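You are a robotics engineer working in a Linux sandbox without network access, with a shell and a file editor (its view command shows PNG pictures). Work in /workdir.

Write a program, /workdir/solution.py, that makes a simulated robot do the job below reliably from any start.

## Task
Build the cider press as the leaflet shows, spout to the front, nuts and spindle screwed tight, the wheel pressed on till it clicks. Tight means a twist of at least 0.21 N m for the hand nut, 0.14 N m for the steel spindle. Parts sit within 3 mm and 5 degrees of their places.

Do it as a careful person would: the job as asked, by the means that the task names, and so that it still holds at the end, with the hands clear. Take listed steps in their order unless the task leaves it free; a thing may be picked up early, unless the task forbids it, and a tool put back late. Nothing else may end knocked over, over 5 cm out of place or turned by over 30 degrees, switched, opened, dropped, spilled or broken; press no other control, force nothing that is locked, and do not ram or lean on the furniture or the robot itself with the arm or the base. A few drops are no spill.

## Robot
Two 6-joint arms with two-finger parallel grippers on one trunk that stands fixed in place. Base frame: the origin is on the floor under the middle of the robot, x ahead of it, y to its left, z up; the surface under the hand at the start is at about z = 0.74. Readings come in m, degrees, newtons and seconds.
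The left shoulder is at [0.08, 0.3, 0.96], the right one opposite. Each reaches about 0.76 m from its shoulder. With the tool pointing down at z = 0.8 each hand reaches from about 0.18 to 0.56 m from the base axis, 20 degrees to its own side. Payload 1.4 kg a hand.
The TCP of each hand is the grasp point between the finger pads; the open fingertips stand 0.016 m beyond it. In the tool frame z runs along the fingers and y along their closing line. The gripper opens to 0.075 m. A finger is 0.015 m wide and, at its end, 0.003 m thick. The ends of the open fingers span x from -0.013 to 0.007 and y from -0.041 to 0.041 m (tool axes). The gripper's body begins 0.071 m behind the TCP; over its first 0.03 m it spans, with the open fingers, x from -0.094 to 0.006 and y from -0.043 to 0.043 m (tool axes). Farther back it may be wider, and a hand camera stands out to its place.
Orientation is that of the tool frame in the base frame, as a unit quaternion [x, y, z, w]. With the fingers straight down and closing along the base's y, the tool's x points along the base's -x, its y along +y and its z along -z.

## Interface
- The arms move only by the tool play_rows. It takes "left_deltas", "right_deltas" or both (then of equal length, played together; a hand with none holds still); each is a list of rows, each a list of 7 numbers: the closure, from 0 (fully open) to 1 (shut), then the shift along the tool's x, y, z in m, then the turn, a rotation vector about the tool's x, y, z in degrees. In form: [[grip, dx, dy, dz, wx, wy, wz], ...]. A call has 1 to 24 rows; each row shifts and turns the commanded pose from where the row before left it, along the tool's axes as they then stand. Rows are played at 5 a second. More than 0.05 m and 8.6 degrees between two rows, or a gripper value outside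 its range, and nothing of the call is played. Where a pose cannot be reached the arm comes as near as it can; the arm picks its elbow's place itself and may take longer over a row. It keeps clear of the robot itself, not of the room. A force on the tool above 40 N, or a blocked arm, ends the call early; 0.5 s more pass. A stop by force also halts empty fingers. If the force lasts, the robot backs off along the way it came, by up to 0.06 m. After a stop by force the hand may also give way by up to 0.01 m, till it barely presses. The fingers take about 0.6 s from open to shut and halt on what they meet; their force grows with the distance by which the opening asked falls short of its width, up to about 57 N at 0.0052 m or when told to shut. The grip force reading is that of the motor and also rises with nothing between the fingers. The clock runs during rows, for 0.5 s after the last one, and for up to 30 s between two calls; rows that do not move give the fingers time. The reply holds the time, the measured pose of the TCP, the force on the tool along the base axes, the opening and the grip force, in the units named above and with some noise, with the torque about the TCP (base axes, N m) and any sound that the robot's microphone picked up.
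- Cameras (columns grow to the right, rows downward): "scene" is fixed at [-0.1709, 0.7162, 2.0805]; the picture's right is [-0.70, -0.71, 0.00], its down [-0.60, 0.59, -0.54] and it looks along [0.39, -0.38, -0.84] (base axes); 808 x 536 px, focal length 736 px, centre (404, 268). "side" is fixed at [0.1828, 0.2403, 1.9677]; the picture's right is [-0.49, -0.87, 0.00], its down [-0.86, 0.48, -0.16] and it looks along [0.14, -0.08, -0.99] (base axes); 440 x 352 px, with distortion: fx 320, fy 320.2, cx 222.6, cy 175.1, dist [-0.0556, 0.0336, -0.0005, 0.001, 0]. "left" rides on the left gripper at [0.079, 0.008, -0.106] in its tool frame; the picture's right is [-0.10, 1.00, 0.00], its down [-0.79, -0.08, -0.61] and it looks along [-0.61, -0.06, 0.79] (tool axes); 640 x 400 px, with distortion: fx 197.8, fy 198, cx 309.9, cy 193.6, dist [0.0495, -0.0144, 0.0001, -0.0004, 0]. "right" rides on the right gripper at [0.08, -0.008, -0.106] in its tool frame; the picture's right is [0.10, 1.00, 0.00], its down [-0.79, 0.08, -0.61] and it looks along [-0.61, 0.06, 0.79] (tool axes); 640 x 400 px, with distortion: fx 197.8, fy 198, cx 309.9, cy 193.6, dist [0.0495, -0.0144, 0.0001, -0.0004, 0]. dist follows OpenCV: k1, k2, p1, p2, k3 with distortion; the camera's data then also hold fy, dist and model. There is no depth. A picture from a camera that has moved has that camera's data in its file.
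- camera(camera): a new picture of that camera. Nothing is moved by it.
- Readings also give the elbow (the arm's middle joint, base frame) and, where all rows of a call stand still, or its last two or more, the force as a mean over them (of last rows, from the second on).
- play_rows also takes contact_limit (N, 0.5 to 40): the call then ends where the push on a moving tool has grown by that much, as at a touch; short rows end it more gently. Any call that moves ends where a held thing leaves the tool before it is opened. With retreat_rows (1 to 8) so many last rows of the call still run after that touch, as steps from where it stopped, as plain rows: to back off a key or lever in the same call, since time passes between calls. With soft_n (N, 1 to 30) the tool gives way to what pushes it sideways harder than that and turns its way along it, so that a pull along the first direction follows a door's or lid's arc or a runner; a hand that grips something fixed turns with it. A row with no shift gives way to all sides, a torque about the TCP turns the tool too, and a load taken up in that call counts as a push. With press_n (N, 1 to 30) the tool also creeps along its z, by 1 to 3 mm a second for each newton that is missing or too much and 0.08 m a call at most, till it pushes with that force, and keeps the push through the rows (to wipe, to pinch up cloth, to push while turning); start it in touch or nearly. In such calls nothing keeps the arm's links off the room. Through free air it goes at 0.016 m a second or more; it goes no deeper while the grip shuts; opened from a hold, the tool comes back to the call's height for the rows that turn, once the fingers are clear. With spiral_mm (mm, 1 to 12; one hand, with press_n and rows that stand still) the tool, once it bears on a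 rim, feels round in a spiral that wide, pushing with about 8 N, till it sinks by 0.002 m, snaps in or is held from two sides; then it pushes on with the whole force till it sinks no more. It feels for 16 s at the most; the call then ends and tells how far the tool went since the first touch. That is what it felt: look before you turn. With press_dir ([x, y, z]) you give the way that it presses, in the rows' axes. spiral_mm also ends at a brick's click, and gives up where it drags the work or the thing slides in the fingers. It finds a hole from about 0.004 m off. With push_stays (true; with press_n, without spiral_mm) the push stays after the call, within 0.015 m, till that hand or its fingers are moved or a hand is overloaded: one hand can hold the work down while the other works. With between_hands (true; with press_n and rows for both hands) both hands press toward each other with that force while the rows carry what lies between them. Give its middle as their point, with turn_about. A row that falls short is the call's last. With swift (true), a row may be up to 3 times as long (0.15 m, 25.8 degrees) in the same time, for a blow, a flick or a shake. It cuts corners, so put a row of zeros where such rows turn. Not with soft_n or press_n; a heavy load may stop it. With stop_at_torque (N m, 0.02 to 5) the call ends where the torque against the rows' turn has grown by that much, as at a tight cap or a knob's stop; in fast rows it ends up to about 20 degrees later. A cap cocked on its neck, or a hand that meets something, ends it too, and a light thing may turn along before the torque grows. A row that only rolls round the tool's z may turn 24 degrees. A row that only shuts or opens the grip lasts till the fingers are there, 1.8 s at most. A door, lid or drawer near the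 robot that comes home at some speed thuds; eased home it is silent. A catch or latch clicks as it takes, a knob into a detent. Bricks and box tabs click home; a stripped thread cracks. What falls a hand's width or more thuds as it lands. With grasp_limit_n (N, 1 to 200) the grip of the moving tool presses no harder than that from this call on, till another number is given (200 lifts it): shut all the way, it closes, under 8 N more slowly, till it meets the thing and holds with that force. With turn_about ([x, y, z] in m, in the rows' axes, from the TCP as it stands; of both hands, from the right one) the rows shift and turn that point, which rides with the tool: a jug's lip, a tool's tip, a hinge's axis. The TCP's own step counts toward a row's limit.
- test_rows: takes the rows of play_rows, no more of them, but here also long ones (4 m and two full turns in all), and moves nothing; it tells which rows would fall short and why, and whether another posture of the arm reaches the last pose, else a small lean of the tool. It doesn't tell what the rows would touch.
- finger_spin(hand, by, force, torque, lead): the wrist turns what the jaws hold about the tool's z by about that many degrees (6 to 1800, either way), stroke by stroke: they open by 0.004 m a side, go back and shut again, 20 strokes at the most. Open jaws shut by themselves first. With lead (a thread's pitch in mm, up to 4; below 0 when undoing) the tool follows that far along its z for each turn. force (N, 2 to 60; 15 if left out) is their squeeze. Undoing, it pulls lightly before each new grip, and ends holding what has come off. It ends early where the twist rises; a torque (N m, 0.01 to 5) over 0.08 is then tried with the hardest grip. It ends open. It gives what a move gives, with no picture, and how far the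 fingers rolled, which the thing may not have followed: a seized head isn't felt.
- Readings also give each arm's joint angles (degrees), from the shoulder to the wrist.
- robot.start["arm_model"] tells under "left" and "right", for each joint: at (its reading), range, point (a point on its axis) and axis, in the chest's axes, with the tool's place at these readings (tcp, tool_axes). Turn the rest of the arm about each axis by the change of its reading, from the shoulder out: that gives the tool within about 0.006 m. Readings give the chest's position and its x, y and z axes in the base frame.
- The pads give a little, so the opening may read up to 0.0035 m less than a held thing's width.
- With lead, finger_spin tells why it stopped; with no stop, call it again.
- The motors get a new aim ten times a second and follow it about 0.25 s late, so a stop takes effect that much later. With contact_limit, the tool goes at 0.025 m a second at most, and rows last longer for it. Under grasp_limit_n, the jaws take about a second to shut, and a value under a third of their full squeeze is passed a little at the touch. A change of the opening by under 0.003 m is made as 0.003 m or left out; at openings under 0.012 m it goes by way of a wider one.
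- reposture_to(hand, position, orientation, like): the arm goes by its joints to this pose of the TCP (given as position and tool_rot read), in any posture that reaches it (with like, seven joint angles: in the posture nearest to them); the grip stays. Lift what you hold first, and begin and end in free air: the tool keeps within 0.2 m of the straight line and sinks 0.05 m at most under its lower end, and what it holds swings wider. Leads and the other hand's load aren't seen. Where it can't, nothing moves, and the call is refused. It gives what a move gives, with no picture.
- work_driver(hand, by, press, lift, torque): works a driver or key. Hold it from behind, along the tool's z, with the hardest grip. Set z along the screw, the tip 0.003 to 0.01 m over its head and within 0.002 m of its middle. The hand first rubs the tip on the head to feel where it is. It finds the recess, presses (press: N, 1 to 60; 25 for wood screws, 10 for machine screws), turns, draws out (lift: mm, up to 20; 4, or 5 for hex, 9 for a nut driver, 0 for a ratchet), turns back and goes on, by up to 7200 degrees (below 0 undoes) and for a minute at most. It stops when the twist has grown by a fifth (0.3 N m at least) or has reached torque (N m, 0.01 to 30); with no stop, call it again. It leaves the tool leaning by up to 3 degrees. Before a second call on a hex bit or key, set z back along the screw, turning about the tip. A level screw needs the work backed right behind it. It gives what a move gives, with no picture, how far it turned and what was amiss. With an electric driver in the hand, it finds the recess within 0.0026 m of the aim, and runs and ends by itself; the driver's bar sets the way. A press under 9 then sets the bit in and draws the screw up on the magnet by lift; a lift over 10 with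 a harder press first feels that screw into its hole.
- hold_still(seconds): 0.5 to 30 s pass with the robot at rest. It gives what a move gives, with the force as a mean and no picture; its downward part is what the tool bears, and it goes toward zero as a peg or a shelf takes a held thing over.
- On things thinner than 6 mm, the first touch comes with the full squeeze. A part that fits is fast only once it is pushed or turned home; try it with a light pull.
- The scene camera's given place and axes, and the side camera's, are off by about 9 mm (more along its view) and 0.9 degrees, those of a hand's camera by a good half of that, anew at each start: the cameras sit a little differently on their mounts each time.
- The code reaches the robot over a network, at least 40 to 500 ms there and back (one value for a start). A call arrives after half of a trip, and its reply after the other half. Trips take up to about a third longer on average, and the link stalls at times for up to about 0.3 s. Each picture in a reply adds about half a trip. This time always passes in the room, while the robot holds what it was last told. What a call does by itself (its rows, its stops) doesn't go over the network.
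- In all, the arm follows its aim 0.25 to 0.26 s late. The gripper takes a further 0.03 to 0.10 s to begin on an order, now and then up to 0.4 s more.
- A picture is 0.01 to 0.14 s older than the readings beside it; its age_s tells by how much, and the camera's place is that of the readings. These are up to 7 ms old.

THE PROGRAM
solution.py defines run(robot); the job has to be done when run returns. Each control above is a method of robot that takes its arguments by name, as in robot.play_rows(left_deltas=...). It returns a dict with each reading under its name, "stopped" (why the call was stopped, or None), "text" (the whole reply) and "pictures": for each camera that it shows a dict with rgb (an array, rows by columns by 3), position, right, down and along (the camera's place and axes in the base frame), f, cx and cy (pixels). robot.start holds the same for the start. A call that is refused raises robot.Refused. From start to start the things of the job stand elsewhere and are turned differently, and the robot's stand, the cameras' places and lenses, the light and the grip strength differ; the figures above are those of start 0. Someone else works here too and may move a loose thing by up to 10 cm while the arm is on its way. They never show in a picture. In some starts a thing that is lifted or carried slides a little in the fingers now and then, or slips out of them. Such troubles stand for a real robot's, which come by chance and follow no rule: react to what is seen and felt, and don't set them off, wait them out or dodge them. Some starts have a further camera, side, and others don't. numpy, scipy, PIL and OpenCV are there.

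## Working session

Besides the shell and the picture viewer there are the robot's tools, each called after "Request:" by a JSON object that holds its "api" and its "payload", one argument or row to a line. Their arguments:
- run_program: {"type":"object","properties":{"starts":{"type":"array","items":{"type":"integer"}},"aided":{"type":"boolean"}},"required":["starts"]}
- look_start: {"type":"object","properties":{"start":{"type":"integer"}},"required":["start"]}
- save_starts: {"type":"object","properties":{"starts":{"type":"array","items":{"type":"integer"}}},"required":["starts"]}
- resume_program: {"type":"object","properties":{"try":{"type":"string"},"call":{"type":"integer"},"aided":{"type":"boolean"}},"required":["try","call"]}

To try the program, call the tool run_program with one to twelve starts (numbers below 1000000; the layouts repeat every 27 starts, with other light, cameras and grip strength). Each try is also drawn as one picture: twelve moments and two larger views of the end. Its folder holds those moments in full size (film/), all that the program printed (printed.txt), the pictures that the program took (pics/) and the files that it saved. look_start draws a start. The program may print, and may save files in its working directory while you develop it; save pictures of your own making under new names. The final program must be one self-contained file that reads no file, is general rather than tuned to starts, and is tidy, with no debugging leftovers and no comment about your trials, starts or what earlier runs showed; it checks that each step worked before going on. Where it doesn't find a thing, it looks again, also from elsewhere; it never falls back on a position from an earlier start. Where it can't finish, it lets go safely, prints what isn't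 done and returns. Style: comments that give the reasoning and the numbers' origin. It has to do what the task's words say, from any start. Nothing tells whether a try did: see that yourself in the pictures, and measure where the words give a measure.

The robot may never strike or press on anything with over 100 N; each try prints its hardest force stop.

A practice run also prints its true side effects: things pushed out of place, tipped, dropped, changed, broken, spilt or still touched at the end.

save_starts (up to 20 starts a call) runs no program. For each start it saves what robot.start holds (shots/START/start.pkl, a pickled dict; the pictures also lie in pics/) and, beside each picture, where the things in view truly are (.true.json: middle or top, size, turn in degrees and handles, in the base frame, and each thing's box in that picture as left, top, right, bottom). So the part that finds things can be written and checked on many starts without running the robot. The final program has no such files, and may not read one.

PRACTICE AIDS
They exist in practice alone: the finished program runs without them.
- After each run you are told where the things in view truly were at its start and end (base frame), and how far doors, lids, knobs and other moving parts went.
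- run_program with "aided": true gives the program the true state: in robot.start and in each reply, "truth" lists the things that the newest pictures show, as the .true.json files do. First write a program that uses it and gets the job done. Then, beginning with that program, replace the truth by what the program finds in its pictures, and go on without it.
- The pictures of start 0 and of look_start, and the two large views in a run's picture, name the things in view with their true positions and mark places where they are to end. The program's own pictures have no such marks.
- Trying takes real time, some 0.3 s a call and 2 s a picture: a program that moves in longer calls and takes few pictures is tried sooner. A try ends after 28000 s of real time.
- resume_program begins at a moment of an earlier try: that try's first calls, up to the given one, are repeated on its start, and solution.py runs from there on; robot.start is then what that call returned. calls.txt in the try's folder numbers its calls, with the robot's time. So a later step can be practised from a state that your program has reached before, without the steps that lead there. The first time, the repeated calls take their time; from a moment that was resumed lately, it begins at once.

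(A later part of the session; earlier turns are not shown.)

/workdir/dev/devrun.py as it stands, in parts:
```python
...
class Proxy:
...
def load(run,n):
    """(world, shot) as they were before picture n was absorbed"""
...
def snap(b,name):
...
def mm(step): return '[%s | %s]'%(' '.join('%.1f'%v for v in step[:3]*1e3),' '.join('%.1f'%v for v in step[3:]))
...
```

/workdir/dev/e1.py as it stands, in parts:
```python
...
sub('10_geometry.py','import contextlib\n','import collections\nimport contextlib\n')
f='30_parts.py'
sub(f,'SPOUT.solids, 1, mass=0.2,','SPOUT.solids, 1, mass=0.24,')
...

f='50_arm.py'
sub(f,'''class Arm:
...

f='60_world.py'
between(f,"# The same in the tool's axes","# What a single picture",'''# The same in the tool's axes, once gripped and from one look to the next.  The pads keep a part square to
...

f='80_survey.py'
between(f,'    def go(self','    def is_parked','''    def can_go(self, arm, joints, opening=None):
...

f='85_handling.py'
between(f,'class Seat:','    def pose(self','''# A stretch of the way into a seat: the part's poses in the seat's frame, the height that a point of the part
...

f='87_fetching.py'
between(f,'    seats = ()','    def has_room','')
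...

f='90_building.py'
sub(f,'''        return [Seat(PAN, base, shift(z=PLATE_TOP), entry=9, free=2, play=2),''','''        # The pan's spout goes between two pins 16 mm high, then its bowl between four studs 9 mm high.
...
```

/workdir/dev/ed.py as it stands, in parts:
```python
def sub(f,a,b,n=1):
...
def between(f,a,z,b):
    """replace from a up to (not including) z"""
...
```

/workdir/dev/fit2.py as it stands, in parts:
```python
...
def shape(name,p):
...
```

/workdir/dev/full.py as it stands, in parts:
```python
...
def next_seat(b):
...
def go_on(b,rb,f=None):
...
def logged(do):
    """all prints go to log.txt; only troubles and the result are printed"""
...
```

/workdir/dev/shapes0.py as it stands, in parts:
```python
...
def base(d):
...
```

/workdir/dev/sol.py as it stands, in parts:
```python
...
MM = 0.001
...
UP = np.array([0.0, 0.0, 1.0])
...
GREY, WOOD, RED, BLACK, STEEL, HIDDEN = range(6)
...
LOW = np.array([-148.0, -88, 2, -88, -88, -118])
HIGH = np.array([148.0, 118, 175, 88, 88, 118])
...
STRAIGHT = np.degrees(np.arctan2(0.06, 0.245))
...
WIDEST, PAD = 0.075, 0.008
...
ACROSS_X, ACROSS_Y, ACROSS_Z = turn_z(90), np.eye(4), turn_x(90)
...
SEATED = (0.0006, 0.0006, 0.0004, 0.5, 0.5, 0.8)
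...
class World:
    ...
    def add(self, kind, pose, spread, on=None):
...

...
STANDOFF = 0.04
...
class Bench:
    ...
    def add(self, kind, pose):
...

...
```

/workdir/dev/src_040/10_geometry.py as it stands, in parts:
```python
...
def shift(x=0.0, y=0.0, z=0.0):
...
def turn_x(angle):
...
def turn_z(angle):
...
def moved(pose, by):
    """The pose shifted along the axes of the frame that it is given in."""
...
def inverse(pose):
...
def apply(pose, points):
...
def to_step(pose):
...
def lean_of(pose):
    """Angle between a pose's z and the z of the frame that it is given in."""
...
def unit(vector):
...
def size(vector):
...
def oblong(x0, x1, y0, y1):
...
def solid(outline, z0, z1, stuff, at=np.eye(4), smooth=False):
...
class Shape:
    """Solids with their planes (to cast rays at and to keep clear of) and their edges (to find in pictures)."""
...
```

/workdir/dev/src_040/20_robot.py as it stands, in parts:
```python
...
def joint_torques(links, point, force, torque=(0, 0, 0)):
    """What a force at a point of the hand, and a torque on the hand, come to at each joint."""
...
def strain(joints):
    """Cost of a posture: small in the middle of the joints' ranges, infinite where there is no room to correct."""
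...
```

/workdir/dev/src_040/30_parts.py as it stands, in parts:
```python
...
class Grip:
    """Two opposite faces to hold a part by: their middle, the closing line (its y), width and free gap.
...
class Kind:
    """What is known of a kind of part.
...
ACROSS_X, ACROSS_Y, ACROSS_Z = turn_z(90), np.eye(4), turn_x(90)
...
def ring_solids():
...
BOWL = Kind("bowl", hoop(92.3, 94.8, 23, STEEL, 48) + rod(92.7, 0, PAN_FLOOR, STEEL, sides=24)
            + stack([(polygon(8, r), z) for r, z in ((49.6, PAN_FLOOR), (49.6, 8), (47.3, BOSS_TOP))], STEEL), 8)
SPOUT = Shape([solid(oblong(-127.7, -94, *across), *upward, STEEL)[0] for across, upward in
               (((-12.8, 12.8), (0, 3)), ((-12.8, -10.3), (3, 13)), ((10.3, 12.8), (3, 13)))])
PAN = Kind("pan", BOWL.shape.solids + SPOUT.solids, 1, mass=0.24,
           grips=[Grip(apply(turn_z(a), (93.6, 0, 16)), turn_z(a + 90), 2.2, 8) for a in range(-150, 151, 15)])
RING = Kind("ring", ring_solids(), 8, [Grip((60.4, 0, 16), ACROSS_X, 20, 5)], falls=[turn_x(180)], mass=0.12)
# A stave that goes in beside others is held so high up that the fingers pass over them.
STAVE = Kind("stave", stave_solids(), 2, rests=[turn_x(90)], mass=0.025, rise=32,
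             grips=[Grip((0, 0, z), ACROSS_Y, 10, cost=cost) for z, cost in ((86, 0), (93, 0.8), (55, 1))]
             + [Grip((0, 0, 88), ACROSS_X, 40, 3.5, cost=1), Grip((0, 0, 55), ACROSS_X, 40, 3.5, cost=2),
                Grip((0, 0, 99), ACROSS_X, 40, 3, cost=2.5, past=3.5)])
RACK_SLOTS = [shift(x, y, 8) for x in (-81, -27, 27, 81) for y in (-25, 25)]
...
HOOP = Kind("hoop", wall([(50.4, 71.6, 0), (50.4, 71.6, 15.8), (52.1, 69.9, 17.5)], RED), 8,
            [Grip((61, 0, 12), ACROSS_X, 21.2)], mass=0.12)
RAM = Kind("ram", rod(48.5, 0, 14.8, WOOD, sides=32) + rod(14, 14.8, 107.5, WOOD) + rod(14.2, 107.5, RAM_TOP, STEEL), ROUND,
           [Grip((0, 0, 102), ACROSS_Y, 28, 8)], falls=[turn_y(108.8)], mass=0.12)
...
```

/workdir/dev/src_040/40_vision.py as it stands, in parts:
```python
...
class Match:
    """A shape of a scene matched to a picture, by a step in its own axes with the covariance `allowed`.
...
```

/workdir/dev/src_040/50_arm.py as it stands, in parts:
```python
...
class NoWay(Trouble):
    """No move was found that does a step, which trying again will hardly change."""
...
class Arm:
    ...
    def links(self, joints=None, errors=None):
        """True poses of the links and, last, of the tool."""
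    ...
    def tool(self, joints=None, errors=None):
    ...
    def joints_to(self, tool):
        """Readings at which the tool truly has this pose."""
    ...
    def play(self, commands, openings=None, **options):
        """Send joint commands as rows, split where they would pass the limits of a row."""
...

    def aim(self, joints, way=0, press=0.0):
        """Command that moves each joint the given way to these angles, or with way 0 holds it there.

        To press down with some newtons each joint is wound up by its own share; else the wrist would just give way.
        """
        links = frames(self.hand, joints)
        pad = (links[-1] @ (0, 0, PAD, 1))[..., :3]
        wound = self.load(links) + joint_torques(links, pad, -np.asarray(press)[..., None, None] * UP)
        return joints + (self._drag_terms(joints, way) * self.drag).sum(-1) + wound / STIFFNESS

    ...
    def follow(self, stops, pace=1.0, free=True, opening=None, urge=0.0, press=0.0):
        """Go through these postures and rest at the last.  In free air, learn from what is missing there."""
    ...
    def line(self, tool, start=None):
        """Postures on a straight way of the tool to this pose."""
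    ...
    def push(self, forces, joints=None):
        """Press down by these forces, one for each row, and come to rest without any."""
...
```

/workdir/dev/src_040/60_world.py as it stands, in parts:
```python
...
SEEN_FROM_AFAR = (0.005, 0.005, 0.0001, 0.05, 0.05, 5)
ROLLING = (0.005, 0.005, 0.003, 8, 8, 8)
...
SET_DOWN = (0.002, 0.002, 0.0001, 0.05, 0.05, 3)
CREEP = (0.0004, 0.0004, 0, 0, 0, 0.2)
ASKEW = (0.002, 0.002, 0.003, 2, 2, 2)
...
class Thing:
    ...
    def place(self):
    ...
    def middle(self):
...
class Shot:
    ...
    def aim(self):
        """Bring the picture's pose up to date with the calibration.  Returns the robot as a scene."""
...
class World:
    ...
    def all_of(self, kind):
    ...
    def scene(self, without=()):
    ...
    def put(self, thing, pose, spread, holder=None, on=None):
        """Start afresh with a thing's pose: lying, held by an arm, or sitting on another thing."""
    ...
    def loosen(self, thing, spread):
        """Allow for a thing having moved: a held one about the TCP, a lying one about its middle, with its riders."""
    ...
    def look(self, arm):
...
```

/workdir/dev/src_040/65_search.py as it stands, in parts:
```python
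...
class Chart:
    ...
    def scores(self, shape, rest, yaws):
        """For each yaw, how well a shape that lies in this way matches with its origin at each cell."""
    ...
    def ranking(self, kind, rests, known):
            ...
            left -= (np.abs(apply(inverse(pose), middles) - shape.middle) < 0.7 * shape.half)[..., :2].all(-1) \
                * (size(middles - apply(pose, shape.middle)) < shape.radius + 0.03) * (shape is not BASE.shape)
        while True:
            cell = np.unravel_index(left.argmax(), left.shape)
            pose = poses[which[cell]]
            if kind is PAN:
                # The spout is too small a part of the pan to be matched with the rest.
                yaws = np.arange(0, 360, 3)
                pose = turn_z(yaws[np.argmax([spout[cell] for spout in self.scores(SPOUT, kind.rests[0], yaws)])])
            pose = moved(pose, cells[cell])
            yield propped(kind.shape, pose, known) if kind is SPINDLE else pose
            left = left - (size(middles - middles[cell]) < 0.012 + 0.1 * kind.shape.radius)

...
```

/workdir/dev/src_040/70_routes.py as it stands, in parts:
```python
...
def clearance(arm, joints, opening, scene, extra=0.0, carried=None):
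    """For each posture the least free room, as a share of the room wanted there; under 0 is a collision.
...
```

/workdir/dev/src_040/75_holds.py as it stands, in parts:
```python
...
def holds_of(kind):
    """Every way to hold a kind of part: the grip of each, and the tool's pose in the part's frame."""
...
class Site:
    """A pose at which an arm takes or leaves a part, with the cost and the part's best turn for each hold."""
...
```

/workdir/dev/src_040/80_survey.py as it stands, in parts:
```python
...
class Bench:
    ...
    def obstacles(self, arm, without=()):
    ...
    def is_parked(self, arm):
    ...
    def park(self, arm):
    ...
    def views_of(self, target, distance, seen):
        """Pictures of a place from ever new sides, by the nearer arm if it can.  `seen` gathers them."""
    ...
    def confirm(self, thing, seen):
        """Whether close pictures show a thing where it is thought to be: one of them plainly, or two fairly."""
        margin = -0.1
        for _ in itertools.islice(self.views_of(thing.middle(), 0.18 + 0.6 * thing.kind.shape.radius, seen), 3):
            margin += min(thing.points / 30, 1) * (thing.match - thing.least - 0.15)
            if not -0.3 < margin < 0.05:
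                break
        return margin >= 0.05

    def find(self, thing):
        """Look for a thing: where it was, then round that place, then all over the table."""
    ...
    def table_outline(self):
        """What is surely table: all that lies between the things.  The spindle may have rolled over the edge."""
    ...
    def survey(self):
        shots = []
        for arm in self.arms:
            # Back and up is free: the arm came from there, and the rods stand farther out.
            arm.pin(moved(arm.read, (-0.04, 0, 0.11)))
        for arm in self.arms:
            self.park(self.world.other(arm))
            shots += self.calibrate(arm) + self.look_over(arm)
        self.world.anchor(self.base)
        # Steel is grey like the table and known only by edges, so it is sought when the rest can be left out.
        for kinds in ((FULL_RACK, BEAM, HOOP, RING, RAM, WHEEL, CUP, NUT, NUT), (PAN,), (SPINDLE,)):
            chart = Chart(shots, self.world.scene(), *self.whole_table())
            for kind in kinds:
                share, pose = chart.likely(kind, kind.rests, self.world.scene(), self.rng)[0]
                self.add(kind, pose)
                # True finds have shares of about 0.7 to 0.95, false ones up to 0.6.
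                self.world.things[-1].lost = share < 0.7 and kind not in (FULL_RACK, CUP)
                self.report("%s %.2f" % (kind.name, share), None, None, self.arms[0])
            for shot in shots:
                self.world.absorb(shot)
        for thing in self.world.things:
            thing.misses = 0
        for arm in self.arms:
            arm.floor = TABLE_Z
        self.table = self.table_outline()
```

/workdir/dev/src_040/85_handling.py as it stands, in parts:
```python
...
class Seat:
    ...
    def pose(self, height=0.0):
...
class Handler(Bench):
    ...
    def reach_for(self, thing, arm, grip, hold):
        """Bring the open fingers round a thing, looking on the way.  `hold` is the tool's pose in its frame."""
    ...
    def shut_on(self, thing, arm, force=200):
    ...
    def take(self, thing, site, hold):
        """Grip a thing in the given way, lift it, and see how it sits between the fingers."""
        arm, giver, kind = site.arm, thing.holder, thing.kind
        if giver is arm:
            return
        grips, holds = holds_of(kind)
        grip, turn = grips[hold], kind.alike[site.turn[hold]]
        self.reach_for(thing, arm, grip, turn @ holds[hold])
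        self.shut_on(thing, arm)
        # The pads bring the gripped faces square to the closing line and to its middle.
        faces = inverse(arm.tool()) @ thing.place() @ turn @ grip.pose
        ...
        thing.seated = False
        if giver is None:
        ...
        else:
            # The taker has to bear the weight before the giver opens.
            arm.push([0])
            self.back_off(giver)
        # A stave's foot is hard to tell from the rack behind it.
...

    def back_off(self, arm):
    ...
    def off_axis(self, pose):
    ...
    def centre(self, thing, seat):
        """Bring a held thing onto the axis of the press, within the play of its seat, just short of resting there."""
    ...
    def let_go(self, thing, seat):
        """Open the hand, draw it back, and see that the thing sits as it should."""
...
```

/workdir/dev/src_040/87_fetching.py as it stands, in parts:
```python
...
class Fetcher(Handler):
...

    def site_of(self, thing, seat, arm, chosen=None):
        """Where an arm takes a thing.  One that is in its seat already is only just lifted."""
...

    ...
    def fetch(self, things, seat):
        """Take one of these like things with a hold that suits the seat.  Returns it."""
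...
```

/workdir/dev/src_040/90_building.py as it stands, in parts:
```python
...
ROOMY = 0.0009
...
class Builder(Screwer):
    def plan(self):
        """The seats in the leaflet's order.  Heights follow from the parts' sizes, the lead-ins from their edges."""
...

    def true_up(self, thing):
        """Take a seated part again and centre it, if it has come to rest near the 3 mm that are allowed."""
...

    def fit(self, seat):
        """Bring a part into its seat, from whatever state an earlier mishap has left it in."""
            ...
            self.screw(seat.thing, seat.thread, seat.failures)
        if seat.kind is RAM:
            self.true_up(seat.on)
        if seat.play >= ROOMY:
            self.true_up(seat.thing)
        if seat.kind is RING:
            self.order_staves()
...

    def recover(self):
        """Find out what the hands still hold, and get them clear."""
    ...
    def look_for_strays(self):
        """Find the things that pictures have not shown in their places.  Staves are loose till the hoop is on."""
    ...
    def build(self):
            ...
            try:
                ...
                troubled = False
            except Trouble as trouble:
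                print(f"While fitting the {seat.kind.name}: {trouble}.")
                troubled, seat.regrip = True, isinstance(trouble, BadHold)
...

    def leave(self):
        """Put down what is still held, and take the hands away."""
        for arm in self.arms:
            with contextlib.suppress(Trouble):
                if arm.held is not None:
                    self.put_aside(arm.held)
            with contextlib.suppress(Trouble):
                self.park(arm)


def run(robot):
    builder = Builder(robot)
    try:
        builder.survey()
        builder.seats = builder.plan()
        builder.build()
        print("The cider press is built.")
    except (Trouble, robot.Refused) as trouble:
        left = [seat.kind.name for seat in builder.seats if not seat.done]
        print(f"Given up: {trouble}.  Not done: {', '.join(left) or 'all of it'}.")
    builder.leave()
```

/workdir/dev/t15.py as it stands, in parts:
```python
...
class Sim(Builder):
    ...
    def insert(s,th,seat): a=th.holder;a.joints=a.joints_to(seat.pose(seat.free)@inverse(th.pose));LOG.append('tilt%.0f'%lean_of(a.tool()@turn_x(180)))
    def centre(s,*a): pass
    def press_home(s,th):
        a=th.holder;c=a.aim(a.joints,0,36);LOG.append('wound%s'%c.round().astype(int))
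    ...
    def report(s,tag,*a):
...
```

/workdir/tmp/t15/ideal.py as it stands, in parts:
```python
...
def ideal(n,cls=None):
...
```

View /workdir/tmp/a.png

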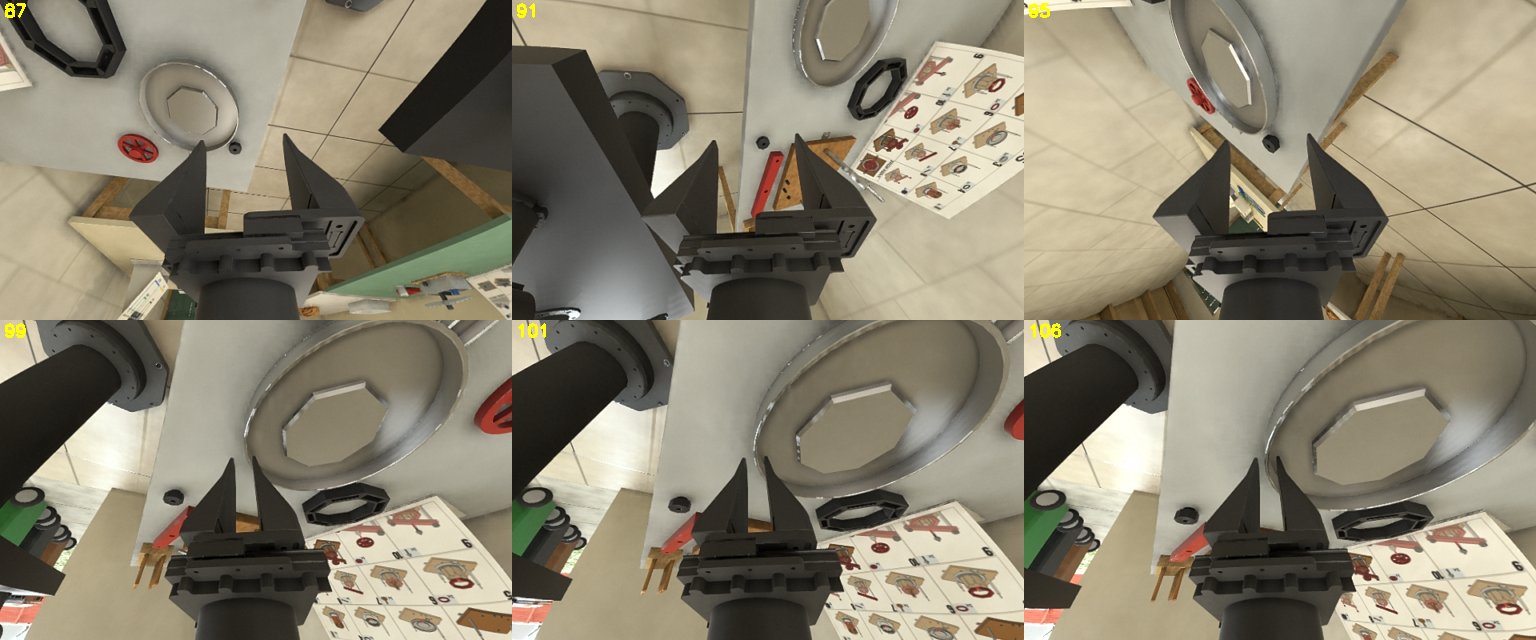

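```bash
cd /workdir/dev; cat > t44.py <<'E'
from devrun import *
import re
for d in sorted(glob.glob('/workdir/runs/%s*'%sys.argv[1])):
    for m in re.finditer(r'cannot be brought.*\n== snap (t\d+)',open(d+'/log.txt').read()):
        b=pickle.load(open(d+'/snap/%s.pkl'%m[1],'rb'));seat=b.next_seat();th=seat.thing;arm=th.holder
        grips,holds=holds_of(th.kind);st=to_step((th.pose@th.kind.alike[:,None]@holds).reshape(-1,4,4));k=(size(st[:,:3])+.002*size(st[:,3:])).argmin()
        print(d[-3:],m[1],th.kind.name,arm.hand,'off plan',mm(st[k]),'grip',k%len(holds)//240)
        tools=seat.pose(seat.free)@seat.turns@inverse(th.pose);J=arm.joints_to(tools);viol=np.maximum(np.maximum(LOW+4-J,J-HIGH+4).max(1),STRAIGHT+13-J[:,2])
        for i in np.argsort(viol)[:2]:
            out=[]
            for back,up,shut in ((0,0,False),(0,0,True),(STANDOFF,0,False),(0,seat.rise,True)):
                j=arm.joints_to(moved(tools[i]@shift(z=-back),up*UP))
                out.append('%s s%.1f c%.2f'%(j.round().astype(int),strain(j),clearance(arm,j[None],arm.grip.width if shut else arm.grip.opening,b.obstacles(arm)+[(th.kind.shape,seat.pose(seat.free))]*(not shut))[0]))
            print('    ',' | '.join(out))
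E
python t44.py 040
```

```text
194 t0453 stave right off plan [-0.6 -0.0 0.8 | 0.4 -1.6 -0.5] grip 0
     [ 26  63  35  65 -33 -61] s2.8 c2.12 | [ 26  63  35  65 -33 -61] s2.8 c2.50 | [ 23  62  30  73 -34 -63] s7.0 c2.50 | [ 26  65  26  72 -33 -61] sinf c2.50
     [ 37  76  14 109  27 131] sinf c2.50 | [ 37  76  14 109  27 131] sinf c2.50 | [ 39  73  14 113  26 133] sinf c2.50 | [ 37  74  14 111  27 131] sinf c2.50
197 t0185 ring left off plan [-2.5 0.0 -1.6 | 0.1 -0.3 0.2] grip 0
     [-24  57  77  -3  18  12] s0.2 c-0.63 | [-24  57  77  -3  18  12] s0.2 c-0.14 | [-23  48  88  -5  19  13] s0.1 c2.50 | [-24  55  77  -1  18  12] s0.2 c2.50
     [-14  71  44  47  51  65] s1.1 c-0.63 | [-14  71  44  47  51  65] s1.1 c-0.23 | [-11  68  45  53  52  69] s1.1 c0.23 | [-14  70  42  49  51  65] s1.3 c0.39
197 t1949 wheel left off plan [1.5 0.0 -1.7 | -0.6 -0.9 -0.3] grip 1
     [-20  54  35  41  10   4] s2.8 c2.17 | [-20  54  35  41  10   4] s2.8 c2.50 | [-20  44  49  39  10   4] s0.7 c2.50 | [-20  62  16  54  10   4] sinf c2.50
     [-23  55  33  43  -4  -8] s3.9 c2.03 | [-23  55  33  43  -4  -8] s3.9 c2.50 | [-24  44  47  40  -4  -8] s0.8 c2.50 | [-23  63  14  55  -4  -8] sinf c2.50
198 t1314 spindle right off plan [-1.8 0.0 -1.9 | 0.0 -0.1 0.1] grip 2
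     [ 49  60  94 -89  31 -17] sinf c-0.74 | [ 49  60  94 -89  31 -17] sinf c-0.74 | [ 51  59 103 -98  34 -18] sinf c0.77 | [ 49  55  96 -85  31 -17] sinf c-1.02
     [ 32  59  97 -90 -26   7] sinf c-2.51 | [ 32  59  97 -90 -26   7] sinf c-2.51 | [ 30  58 106 -98 -28   8] sinf c-2.71 | [ 32  54  98 -86 -26   7] sinf c-1.05
204 t0787 spindle right off plan [-0.2 -0.3 0.8 | -0.1 -0.2 0.4] grip 4
     [ 55  44 112 -83  53  -9] s1.8 c0.94 | [ 55  44 112 -83  53  -9] s1.8 c2.50 | [ 59  43 118 -89  57 -11] sinf c2.50 | [ 55  39 112 -77  53  -9] s0.5 c2.50
     [ 50  39 122 -83  34  -3] s2.3 c0.45 | [ 50  39 122 -83  34  -3] s2.3 c2.50 | [ 53  37 131 -90  37  -4] sinf c2.50 | [ 50  33 122 -77  34  -3] s0.5 c2.50
```

```bash
cd /workdir/dev; cat > e2.py <<'E'
from ed import *
# ---- spout
sub('80_survey.py','''        return margin >= 0.05

''','''        return margin >= 0.05 and (thing.kind is not PAN or self.find_spout(thing, seen))

    def find_spout(self, pan, seen):
        """Whether pictures show the pan's spout plainly.  The bowl alone looks alike in eight turns."""
        turns, allowed = turn_z(np.arange(0, 360, 5)), np.diag(np.array([0.0007, 0.0007, 0.0005, 0.2, 0.2, 2]) ** 2)
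        borne, points = np.zeros((2, len(turns)))
        shots = [shot for shot in seen if size(shot.picture.pose[:3, 3] - pan.middle()) < 0.45]
        for _ in range(8):
            for shot in shots:
                others = [(BOWL.shape, pan.pose)] + self.world.scene([pan]) + shot.aim()
                for k, pose in enumerate(pan.pose @ turns):
                    match = Match(shot.picture, [(SPOUT, pose)] + others, 0, allowed, self.rng)
                    borne[k], points[k] = borne[k] + match.share * match.points, points[k] + match.points
            # The spout has about 0.7 of its outline borne out, a bare stretch of the wall 0.4 at the most.
            shares = borne / (points + 20)
            if shares.max() > 0.55:
                if 1 < shares.argmax() < len(turns) - 1:
                    self.world.put(pan, pan.pose @ turns[shares.argmax()], SEEN_FROM_AFAR)
                return True
            # A stretch that no picture has shown yet is as good a guess as a fair match.
            guess = turns[((borne + 10) / (points + 20)).argmax()]
            shots = list(itertools.islice(self.views_of(apply(pan.pose @ guess, SPOUT.middle), 0.25, seen), 1))
        return False

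''')
sub('80_survey.py','''        self.table = self.table_outline()
''','''        self.table = self.table_outline()
        pan, = self.world.all_of(PAN)
        pan.lost = pan.lost or not self.find_spout(pan, shots)
''')
# ---- grips
sub('30_parts.py','''RING = Kind("ring", ring_solids(), 8, [Grip((60.4, 0, 16), ACROSS_X, 20, 5)], falls=[turn_x(180)], mass=0.12)''',
'''# In the pan the ring is held higher up, where the inner finger stays over the pan's boss.
RING = Kind("ring", ring_solids(), 8, falls=[turn_x(180)], mass=0.12,
            grips=[Grip((60.4, 0, 16), ACROSS_X, 20, 5), Grip((60.4, 0, 18), ACROSS_X, 20, 5, cost=3, past=4.5)])''')
sub('30_parts.py','''                Grip((0, 0, 99), ACROSS_X, 40, 3, cost=2.5, past=3.5)])''',
'''                Grip((0, 0, 96), ACROSS_X, 40, 3, cost=2, past=4.5), Grip((0, 0, 99), ACROSS_X, 40, 3, cost=3.5, past=3.5)])''')
# ---- handover
sub('85_handling.py','''            arm.push([0])
            self.back_off(giver)''','''            with contextlib.suppress(Trouble):
                arm.push([0])
            self.back_off(giver)''')
sub('85_handling.py','''            # The taker has to bear the weight before the giver opens.
''','''            # The taker has to bear the weight before the giver opens.  Till then it may well count as blocked.
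''')
# ---- dragging the pan
sub('50_arm.py','''    def aim(self, joints, way=0, press=0.0):
        """Command that moves each joint the given way to these angles, or with way 0 holds it there.

        To press down with some newtons each joint is wound up by its own share; else the wrist would just give way.
        """''','''    def aim(self, joints, way=0, press=0.0, along=-UP):
        """Command that moves each joint the given way to these angles, or with way 0 holds it there.

        To press with some newtons each joint is wound up by its own share; else the wrist would just give way.
        """''')
sub('50_arm.py','joint_torques(links, pad, -np.asarray(press)[..., None, None] * UP)','joint_torques(links, pad, np.asarray(press)[..., None, None] * along)')
between('90_building.py','    def true_up(self, thing):','    def fit(self, seat):','''    def drift(self, thing):
        """How far a part is off the axis of the press.  The pan shares its own with the ring that sits in it."""
        parts = [thing, *self.world.all_of(RING)] if thing.kind is PAN else [thing]
        return np.mean([self.off_axis(part.pose) for part in parts], 0)

    def drag_pan(self, pan):
        """Drag the pan, with all that stands in it, onto the axis: by its rim, with a pull that grows till it slides."""
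        grips, holds = holds_of(PAN)
        site = min((Site(arm, PAN, pan.pose, 0, self.world.scene([pan])) for arm in self.arms), key=lambda site: site.cost.min())
        if not np.isfinite(site.cost.min()):
            raise NoWay("no hand gets at the pan")
        arm, hold = site.arm, site.cost.argmin()
        self.reach_for(pan, arm, grips[hold], holds[hold])
        self.shut_on(pan, arm)
        self.report("drag %s tilt %.0f cost %.1f" % (arm.hand, lean_of(arm.tool() @ turn_x(180)), site.cost.min()), None, None, arm)
        way, seen_at = -self.drift(pan), arm.tool()
        goal = arm.joints_to(moved(arm.tool(), way))
        turns = np.sign(goal - arm.joints)
        # Once the pan slides, it goes about 5 mm for each further newton.
        for pull in np.arange(0, 9, 0.2):
            arm.play([arm.aim(goal, turns, pull, unit(way))] * 2)
            if size((arm.tool() - seen_at)[:3] @ (0, 0, PAD, 1)) > 0.0005:
                self.world.loosen(pan, 2 * CREEP)
                self.look(arm)
                seen_at = arm.tool()
                self.report("pull %.1f %s" % (pull, self.drift(pan) / MM), None, None, arm)
                if -self.drift(pan) @ unit(way) < 0.0005:
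                    break
        arm.push([0])
        self.back_off(arm)

    def true_up(self, kind):
        """See whether a seated part has crept near the 3 mm that are allowed, and if so centre it."""
        seat = next(seat for seat in self.seats if seat.kind is kind)
        for _ in range(3):
            self.world.loosen(seat.thing, 2 * CREEP)
            list(itertools.islice(self.views_of(seat.thing.middle(), 0.23, []), 2))
            self.report("drift %s %s" % (kind.name, self.drift(seat.thing) / MM), seat.thing, None, self.arms[0])
            # Pictures tell it to better than a millimetre.
            if size(self.drift(seat.thing)) < 0.0017:
                return
            try:
                if kind is PAN:
                    self.drag_pan(seat.thing)
                else:
                    self.fetch([seat.thing], seat)
                    self.centre(seat.thing, seat)
                    self.let_go(seat.thing, seat)
            except NoWay:
                if not seat.thing.seated:
                    raise
                break
        if size(self.drift(seat.thing)) > 0.003:
            print(f"The {kind.name} stays {size(self.drift(seat.thing)) / MM:.1f} mm off the axis.")

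''')
sub('90_building.py','''        if seat.kind is RAM:
            self.true_up(seat.on)
        if seat.play >= ROOMY:
            self.true_up(seat.thing)
        if seat.kind is RING:''','''        # Putting things into the pan shifts it.  It is set right for the hoop, and all again while there is still room.
        if seat is [each for each in self.seats if each.kind is STAVE][-1]:
            self.true_up(PAN)
        for kind in (PAN, HOOP, RAM) if seat.kind is RAM else ():
            self.true_up(kind)
        if seat.kind is RING:''')
sub('60_world.py','CREEP = (0.0004, 0.0004, 0, 0, 0, 0.2)','CREEP = np.array([0.0004, 0.0004, 0, 0, 0, 0.2])')
# ---- leaving
between('90_building.py','    def leave(self):',None,'''    def leave(self):
        """Put down what is still held, and take the hands away."""
        for arm, attempt in itertools.product(self.arms, range(3)):
            with contextlib.suppress(Trouble, arm.robot.Refused):
                if attempt and (arm.held is not None or not self.is_parked(arm)):
                    self.recover()
                if arm.held is not None:
                    (self.put_aside if attempt < 2 else self.lay_down)(arm.held)
                self.park(arm)


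def run(robot):
    builder = Builder(robot)
    try:
        builder.survey()
        builder.seats = builder.plan()
        builder.build()
        print("The cider press is built.")
    except (Trouble, robot.Refused, np.linalg.LinAlgError) as trouble:
        left = [seat.kind.name for seat in builder.seats if not seat.done]
        print(f"Given up: {trouble}.  Not done: {', '.join(left) or 'all of it'}.")
    builder.leave()
''')
sub('87_fetching.py','''    def site_of(self, thing, seat, arm, chosen=None):''','''    def lay_down(self, thing):
        """The last resort: lower a held thing onto whatever is under it, and let go there."""
        arm = thing.holder
        for _ in range(40):
            before = arm.tool()
            arm.follow(arm.line(moved(before, -0.012 * UP)), 0.2, free=False)
            if (before - arm.tool())[2, 3] < 0.004:
                break
        self.world.put(thing, thing.place(), ROLLING)
        self.back_off(arm)

    def site_of(self, thing, seat, arm, chosen=None):''')
sub('90_building.py','''            except Trouble as trouble:
                print''','''            except (Trouble, np.linalg.LinAlgError) as trouble:
                print''')
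E
python e2.py && python build.py && python -c "import full"; cat ideal.py
```

```text
"""Ideal worlds from the truth of the 27 layouts, for planner tests."""
from devrun import *
from layouts import layout
class Dummy:
    def __init__(s,n): s.start=pickle.load(open(f'/workdir/shots/{n}/start.pkl','rb'))
def ideal(n,cls=None):
    L=layout(n);b=(cls or Bench)(Dummy(n));w=b.world
    p=np.array(L['juice pan'][0]['centre'][:2])-[0,.0165];B=p+[.105,-.305]
    b.base.pose=shift(*B,TABLE_Z);b.add(PAN,shift(*p,TABLE_Z)@turn_z(-90))
    at=lambda t,dy=0:shift(*t['centre'][:2],TABLE_Z)@turn_z(t['yaw']+dy)
    S=L['oak stave'];c=np.mean([t['centre'][:2] for t in S],0);b.add(FULL_RACK,shift(*c,TABLE_Z)@turn_z(S[0]['yaw']))
    for k,nm in((BEAM,'cross beam'),(HOOP,'top hoop'),(RING,'slotted ring'),(RAM,'wooden ram'),(NUT,'hand nut')):
        for t in L.get(nm,[]): b.add(k,at(t))
    for t in L.get('steel spindle',[]):
        q=turn_z(t['yaw'])@SPINDLE.rests[0];b.add(SPINDLE,moved(q,np.r_[t['centre'][:2],TABLE_Z]-apply(q,SPINDLE.shape.middle)*[1,1,0]))
    b.add(WHEEL,shift(B[0]-.06,B[1]+.514,TABLE_Z))
    for a in b.arms: a.floor=TABLE_Z;a.joints=np.array([52*SIDE[a.hand],-8,85,55,0,0.])
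    return b
```

```bash
cd /workdir/dev; cat > t45.py <<'E'
"""can the pan be dragged, and ring/hoop/ram be taken again in their seats?"""
from t15 import *
done=set()
for n in range(27):
    b=ideal(n,Sim);key=tuple(b.base.pose[:2,3].round(3))
    if key in done: continue
    done.add(key);w=b.world;b.table=b.table_outline();b.seats=b.plan();out=[]
    def retake(seat):
        th=seat.thing;c=[]
        for arm in b.arms:
            g=seat.site(arm,w.scene([th]));c.append((g.cost+b.site_of(th,seat,arm).cost).min())
        return '%s %.1f'%(seat.kind.name,min(c))
    for k in range(12):
        seat=b.seats[k];th=[x for x in w.all_of(seat.kind) if not x.seated][0];seat.thing=th;w.put(th,seat.pose(),SEATED);th.seated=True
        if k==1: out.append(retake(seat))
        if k in (9,11):
            pan=b.seats[0].thing;S=[Site(a,PAN,pan.pose,0,w.scene([pan])) for a in b.arms];s=min(S,key=lambda s:s.cost.min());h=s.cost.argmin()
            out.append('drag %s%d tilt%.0f %.1f'%(s.arm.hand[0],h//240*15-150,lean_of(holds_of(PAN)[1][h]@turn_x(180)),s.cost.min()))
    print(n,key,out,retake(b.seats[10]),retake(b.seats[11]),flush=True)
E
python t45.py; (timeout 500 python t15.py rs 8 10 14 5 > ../tmp/t15a.txt 2>&1); cat ../tmp/t15a.txt
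```

```text
0 (np.float64(0.495), np.float64(0.1)) ['ring 3.3', 'drag l-150 tilt180 inf', 'drag l-150 tilt180 inf'] hoop 0.4 ram 0.6
1 (np.float64(0.495), np.float64(0.15)) ['ring 3.3', 'drag l-150 tilt180 inf', 'drag l-150 tilt180 inf'] hoop 0.4 ram 0.5
2 (np.float64(0.597), np.float64(0.099)) ['ring 3.6', 'drag l-150 tilt180 inf', 'drag l-150 tilt180 inf'] hoop 0.8 ram 1.0
3 (np.float64(0.495), np.float64(0.05)) ['ring 3.4', 'drag l-150 tilt180 inf', 'drag l-150 tilt180 inf'] hoop 0.5 ram 0.7
4 (np.float64(0.595), np.float64(0.05)) ['ring 3.7', 'drag l-150 tilt180 inf', 'drag l-150 tilt180 inf'] hoop 0.9 ram 1.1
5 (np.float64(0.595), np.float64(0.001)) ['ring 3.9', 'drag l-150 tilt180 inf', 'drag l-150 tilt180 inf'] hoop 1.0 ram 1.3
6 (np.float64(0.595), np.float64(0.1)) ['ring 3.6', 'drag l-150 tilt180 inf', 'drag l-150 tilt180 inf'] hoop 0.8 ram 1.0
7 (np.float64(0.545), np.float64(0.15)) ['ring 3.4', 'drag l-150 tilt180 inf', 'drag l-150 tilt180 inf'] hoop 0.5 ram 0.7
8 (np.float64(0.645), np.float64(0.05)) ['ring 4.0', 'drag l-150 tilt180 inf', 'drag l-150 tilt180 inf'] hoop 1.1 ram 1.4
9 (np.float64(0.545), np.float64(0.1)) ['ring 3.5', 'drag l-150 tilt180 inf', 'drag l-150 tilt180 inf'] hoop 0.6 ram 0.8
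10 (np.float64(0.641), np.float64(-0.005)) ['ring 4.2', 'drag l-150 tilt180 inf', 'drag l-150 tilt180 inf'] hoop 1.3 ram 1.6
11 (np.float64(0.545), np.float64(0.001)) ['ring 3.7', 'drag l-150 tilt180 inf', 'drag l-150 tilt180 inf'] hoop 0.8 ram 1.0
13 (np.float64(0.595), np.float64(0.201)) ['ring 3.5', 'drag l-150 tilt180 inf', 'drag l-150 tilt180 inf'] hoop 0.6 ram 0.9
18 (np.float64(0.595), np.float64(0.15)) ['ring 3.6', 'drag l-150 tilt180 inf', 'drag l-150 tilt180 inf'] hoop 0.7 ram 0.9
20 (np.float64(0.545), np.float64(0.05)) ['ring 3.5', 'drag l-150 tilt180 inf', 'drag l-150 tilt180 inf'] hoop 0.6 ram 0.9

 8 [0.65 0.05]   dring:6.4 L1 tilt51 7:0:1:3:2:6:4:5 13s;   dstave:inf by_hand:10.7 R4 L5 tilt66 13s;   dstave:10.0 by_hand:12.0 R6 tilt78 12s;   dstave:7.8 by_hand:inf R6 tilt75 8s;   dstave:3.8 R0 tilt51 6s;   dstave:1.3 L0 tilt51 6s;   dstave:1.7 L0 tilt63 3s;   dstave:3.8 R5 tilt57 2s;Traceback (most recent call last):
  File "/workdir/dev/t15.py", line 44, in <module>
    for n in map(int,sys.argv[2:]): run_layout(n,sys.argv[1])
                                    ~~~~~~~~~~^^^^^^^^^^^^^^^
  File "/workdir/dev/t15.py", line 36, in run_layout
    try: b.fit(seat)
         ~~~~~^^^^^^
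  File "/workdir/dev/sol.py", line 2666, in fit
    self.true_up(PAN)
    ~~~~~~~~~~~~^^^^^
  File "/workdir/dev/sol.py", line 2629, in true_up
    list(itertools.islice(self.views_of(seat.thing.middle(), 0.23, []), 2))
    ~~~~^^^^^^^^^^^^^^^^^^^^^^^^^^^^^^^^^^^^^^^^^^^^^^^^^^^^^^^^^^^^^^^^^^^
  File "/workdir/dev/sol.py", line 1765, in views_of
    shot = self.view(arm, target, distance, [shot.joints for shot in seen if shot.arm is arm])
  File "/workdir/dev/sol.py", line 1740, in view
    return Shot(arm, self.world.other(arm))
  File "/workdir/dev/devrun.py", line 47, in shot_init
    _shot(self,arm,other)
    ~~~~~^^^^^^^^^^^^^^^^
  File "/workdir/dev/sol.py", line 1118, in __init__
    self.picture = Picture(arm.robot.camera(camera=arm.hand)["pictures"][arm.hand])
                           ^^^^^^^^^^^^^^^^
AttributeError: 'Dummy' object has no attribute 'camera'
```

```bash
cd /workdir/dev; cat > t46.py <<'E'
from t15 import *
def kind_with(grips): return Kind('p',PAN.shape.solids,1,grips)
K={'g4z19':kind_with([Grip(apply(turn_z(a),(93.6,0,20)),turn_z(a+90),2.2,4,past=5) for a in range(-165,181,15)]),
   'g3z19':kind_with([Grip(apply(turn_z(a),(93.6,0,21)),turn_z(a+90),2.2,3,past=4) for a in range(-165,181,15)]),
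   'spout':kind_with([Grip((-122,0,8),ACROSS_Y,25.6,4,past=4)])}
for n in (0,3,2,8,10,13):
    b=ideal(n,Sim);w=b.world;b.table=b.table_outline();b.seats=b.plan();out=[]
    for k in range(12):
        seat=b.seats[k];th=[x for x in w.all_of(seat.kind) if not x.seated][0];seat.thing=th;w.put(th,seat.pose(),SEATED);th.seated=True
        if k in (9,11):
            pan=b.seats[0].thing
            for nm,kd in K.items():
                S=[Site(a,kd,pan.pose,0,w.scene([pan])) for a in b.arms];s=min(S,key=lambda s:s.cost.min());h=s.cost.argmin()
                out.append('%s %s%d tilt%.0f %.1f'%(nm,s.arm.hand[0],h//240*15-165,lean_of(holds_of(kd)[1][h]@turn_x(180)),s.cost.min()))
    print(n,out,flush=True)
E
python t46.py
```

```text
0 ['g4z19 l-165 tilt180 inf', 'g3z19 l-165 tilt180 inf', 'spout l-165 tilt30 0.2', 'g4z19 l-165 tilt180 inf', 'g3z19 l-165 tilt180 inf', 'spout l-165 tilt33 0.2']
3 ['g4z19 l-165 tilt180 inf', 'g3z19 l-165 tilt180 inf', 'spout l-165 tilt30 0.2', 'g4z19 l-165 tilt180 inf', 'g3z19 l-165 tilt180 inf', 'spout l-165 tilt33 0.2']
2 ['g4z19 l-165 tilt180 inf', 'g3z19 l-165 tilt180 inf', 'spout l-165 tilt30 0.2', 'g4z19 l-165 tilt180 inf', 'g3z19 l-165 tilt180 inf', 'spout l-165 tilt33 0.2']
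8 ['g4z19 l-165 tilt180 inf', 'g3z19 l-165 tilt180 inf', 'spout l-165 tilt30 0.3', 'g4z19 l-165 tilt180 inf', 'g3z19 l-165 tilt180 inf', 'spout l-165 tilt33 0.3']
10 ['g4z19 l-165 tilt180 inf', 'g3z19 l-165 tilt180 inf', 'spout r-165 tilt33 0.3', 'g4z19 l-165 tilt180 inf', 'g3z19 l-165 tilt180 inf', 'spout r-165 tilt33 0.3']
13 ['g4z19 l-165 tilt180 inf', 'g3z19 l-165 tilt180 inf', 'spout l-165 tilt30 0.2', 'g4z19 l-165 tilt180 inf', 'g3z19 l-165 tilt180 inf', 'spout l-165 tilt33 0.2']
```

```bash
cd /workdir/dev; cat > e3.py <<'E'
from ed import *
between('30_parts.py','SPOUT = Shape(','PAN = Kind(','''SPOUT = Kind("spout", [solid(oblong(-127.7, -94, *across), *upward, STEEL)[0] for across, upward in
                       (((-12.8, 12.8), (0, 3)), ((-12.8, -10.3), (3, 13)), ((10.3, 12.8), (3, 13)))], 1,
             [Grip((-122, 0, 7), ACROSS_Y, 25.6, 5, past=6)])
''')
sub('30_parts.py','BOWL.shape.solids + SPOUT.solids','BOWL.shape.solids + SPOUT.shape.solids')
sub('65_search.py','self.scores(SPOUT, kind.rests[0], yaws)','self.scores(SPOUT.shape, kind.rests[0], yaws)')
sub('80_survey.py','[(SPOUT, pose)]','[(SPOUT.shape, pose)]')
sub('80_survey.py','SPOUT.middle','SPOUT.shape.middle')
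sub('50_arm.py','press=0.0, along=-UP):','press=0.0, along=-UP, at=(0, 0, PAD)):')
sub('50_arm.py','''        To press with some newtons each joint is wound up by its own share; else the wrist would just give way.
''','''        To press with some newtons at a point of the tool, each joint is wound up by its own share; else the wrist
        would just give way.
''')
sub('50_arm.py','''        pad = (links[-1] @ (0, 0, PAD, 1))[..., :3]
        wound = self.load(links) + joint_torques(links, pad, np.asarray(press)[..., None, None] * along)''','''        point = (links[-1] @ (*at, 1))[..., :3]
        wound = self.load(links) + joint_torques(links, point, np.asarray(press)[..., None, None] * along)''')
between('90_building.py','    def drag_pan(self, pan):','    def true_up(','''    def drag_pan(self, pan):
        """Drag the pan, with all that stands in it, onto the axis: by its spout, with a pull that grows till it slides."""
        (grips, holds), scene = holds_of(SPOUT), self.world.scene([pan]) + [(BOWL.shape, pan.pose)]
        site = min((Site(arm, SPOUT, pan.pose, 0, scene) for arm in self.arms), key=lambda site: site.cost.min())
        if not np.isfinite(site.cost.min()):
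            raise NoWay("no hand gets at the spout")
        arm, hold = site.arm, site.cost.argmin()
        self.reach_for(pan, arm, grips[hold], holds[hold])
        self.shut_on(pan, arm)
        self.report("drag %s tilt %.0f cost %.1f" % (arm.hand, lean_of(arm.tool() @ turn_x(180)), site.cost.min()), None, None, arm)
        way, seen_at, middle = -self.drift(pan), arm.tool(), (inverse(arm.tool()) @ pan.pose)[:3, 3]
        goal = arm.joints_to(moved(arm.tool(), way))
        turns = np.sign(goal - arm.joints)
        # The pull is aimed through the pan's middle.  Once that slides, it goes about 5 mm for each further newton.
        for pull in np.arange(0, 9, 0.2):
            arm.play([arm.aim(goal, turns, pull, unit(way), middle)] * 2)
            if size((arm.tool() - seen_at)[:3] @ (0, 0, PAD, 1)) > 0.0005:
                self.world.loosen(pan, 2 * CREEP)
                self.look(arm)
                seen_at = arm.tool()
                self.report("pull %.1f %s" % (pull, self.drift(pan) / MM), pan, None, arm)
                if -self.drift(pan) @ unit(way) < 0.0005:
                    break
        arm.push([0])
        self.back_off(arm)

''')
E
python e3.py && python build.py && python -c "import full"; sed -i 's/    def press_home(s,th):/    def true_up(s,k): pass\n    def press_home(s,th):/' t15.py; cat > ../solution.py <<'E'
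import sys; sys.path.insert(0,'/workdir/dev')
from full import *
def test(b):
    rb=b.arms[0].robot;pan=b.world.all_of(PAN)[0]
    def tr():
        T={t['name']:t for t in rb.last['truth']};print('TRUTH',[(k,T[k]['centre'],T[k]['yaw']) for k in ('juice pan','slotted ring','top hoop','wooden ram') if k in T],flush=True)
    b.survey();b.seats=b.plan();snap(b,'survey');print('spout lost',pan.lost,rb.n)
    b.seats=b.seats[:2]+b.seats[2:]
    for k in range(2): b.look_for_strays();b.fit(b.seats[k])
    drift=Builder.drift
    for goal in ((-3,0),(0,0),(0,2.5),(0,0),(3,0),(0,0),(-2,-2),(0,0)):
        Builder.drift=lambda s,t:drift(s,t)-np.r_[goal,0]*MM
        print('GOAL',goal);b.true_up(PAN);tr()
    raise SystemError
def run(robot):
    rb=Proxy(robot);logged(lambda:go_on(Builder(rb),rb,test))
E
```

```text
(no output)
```

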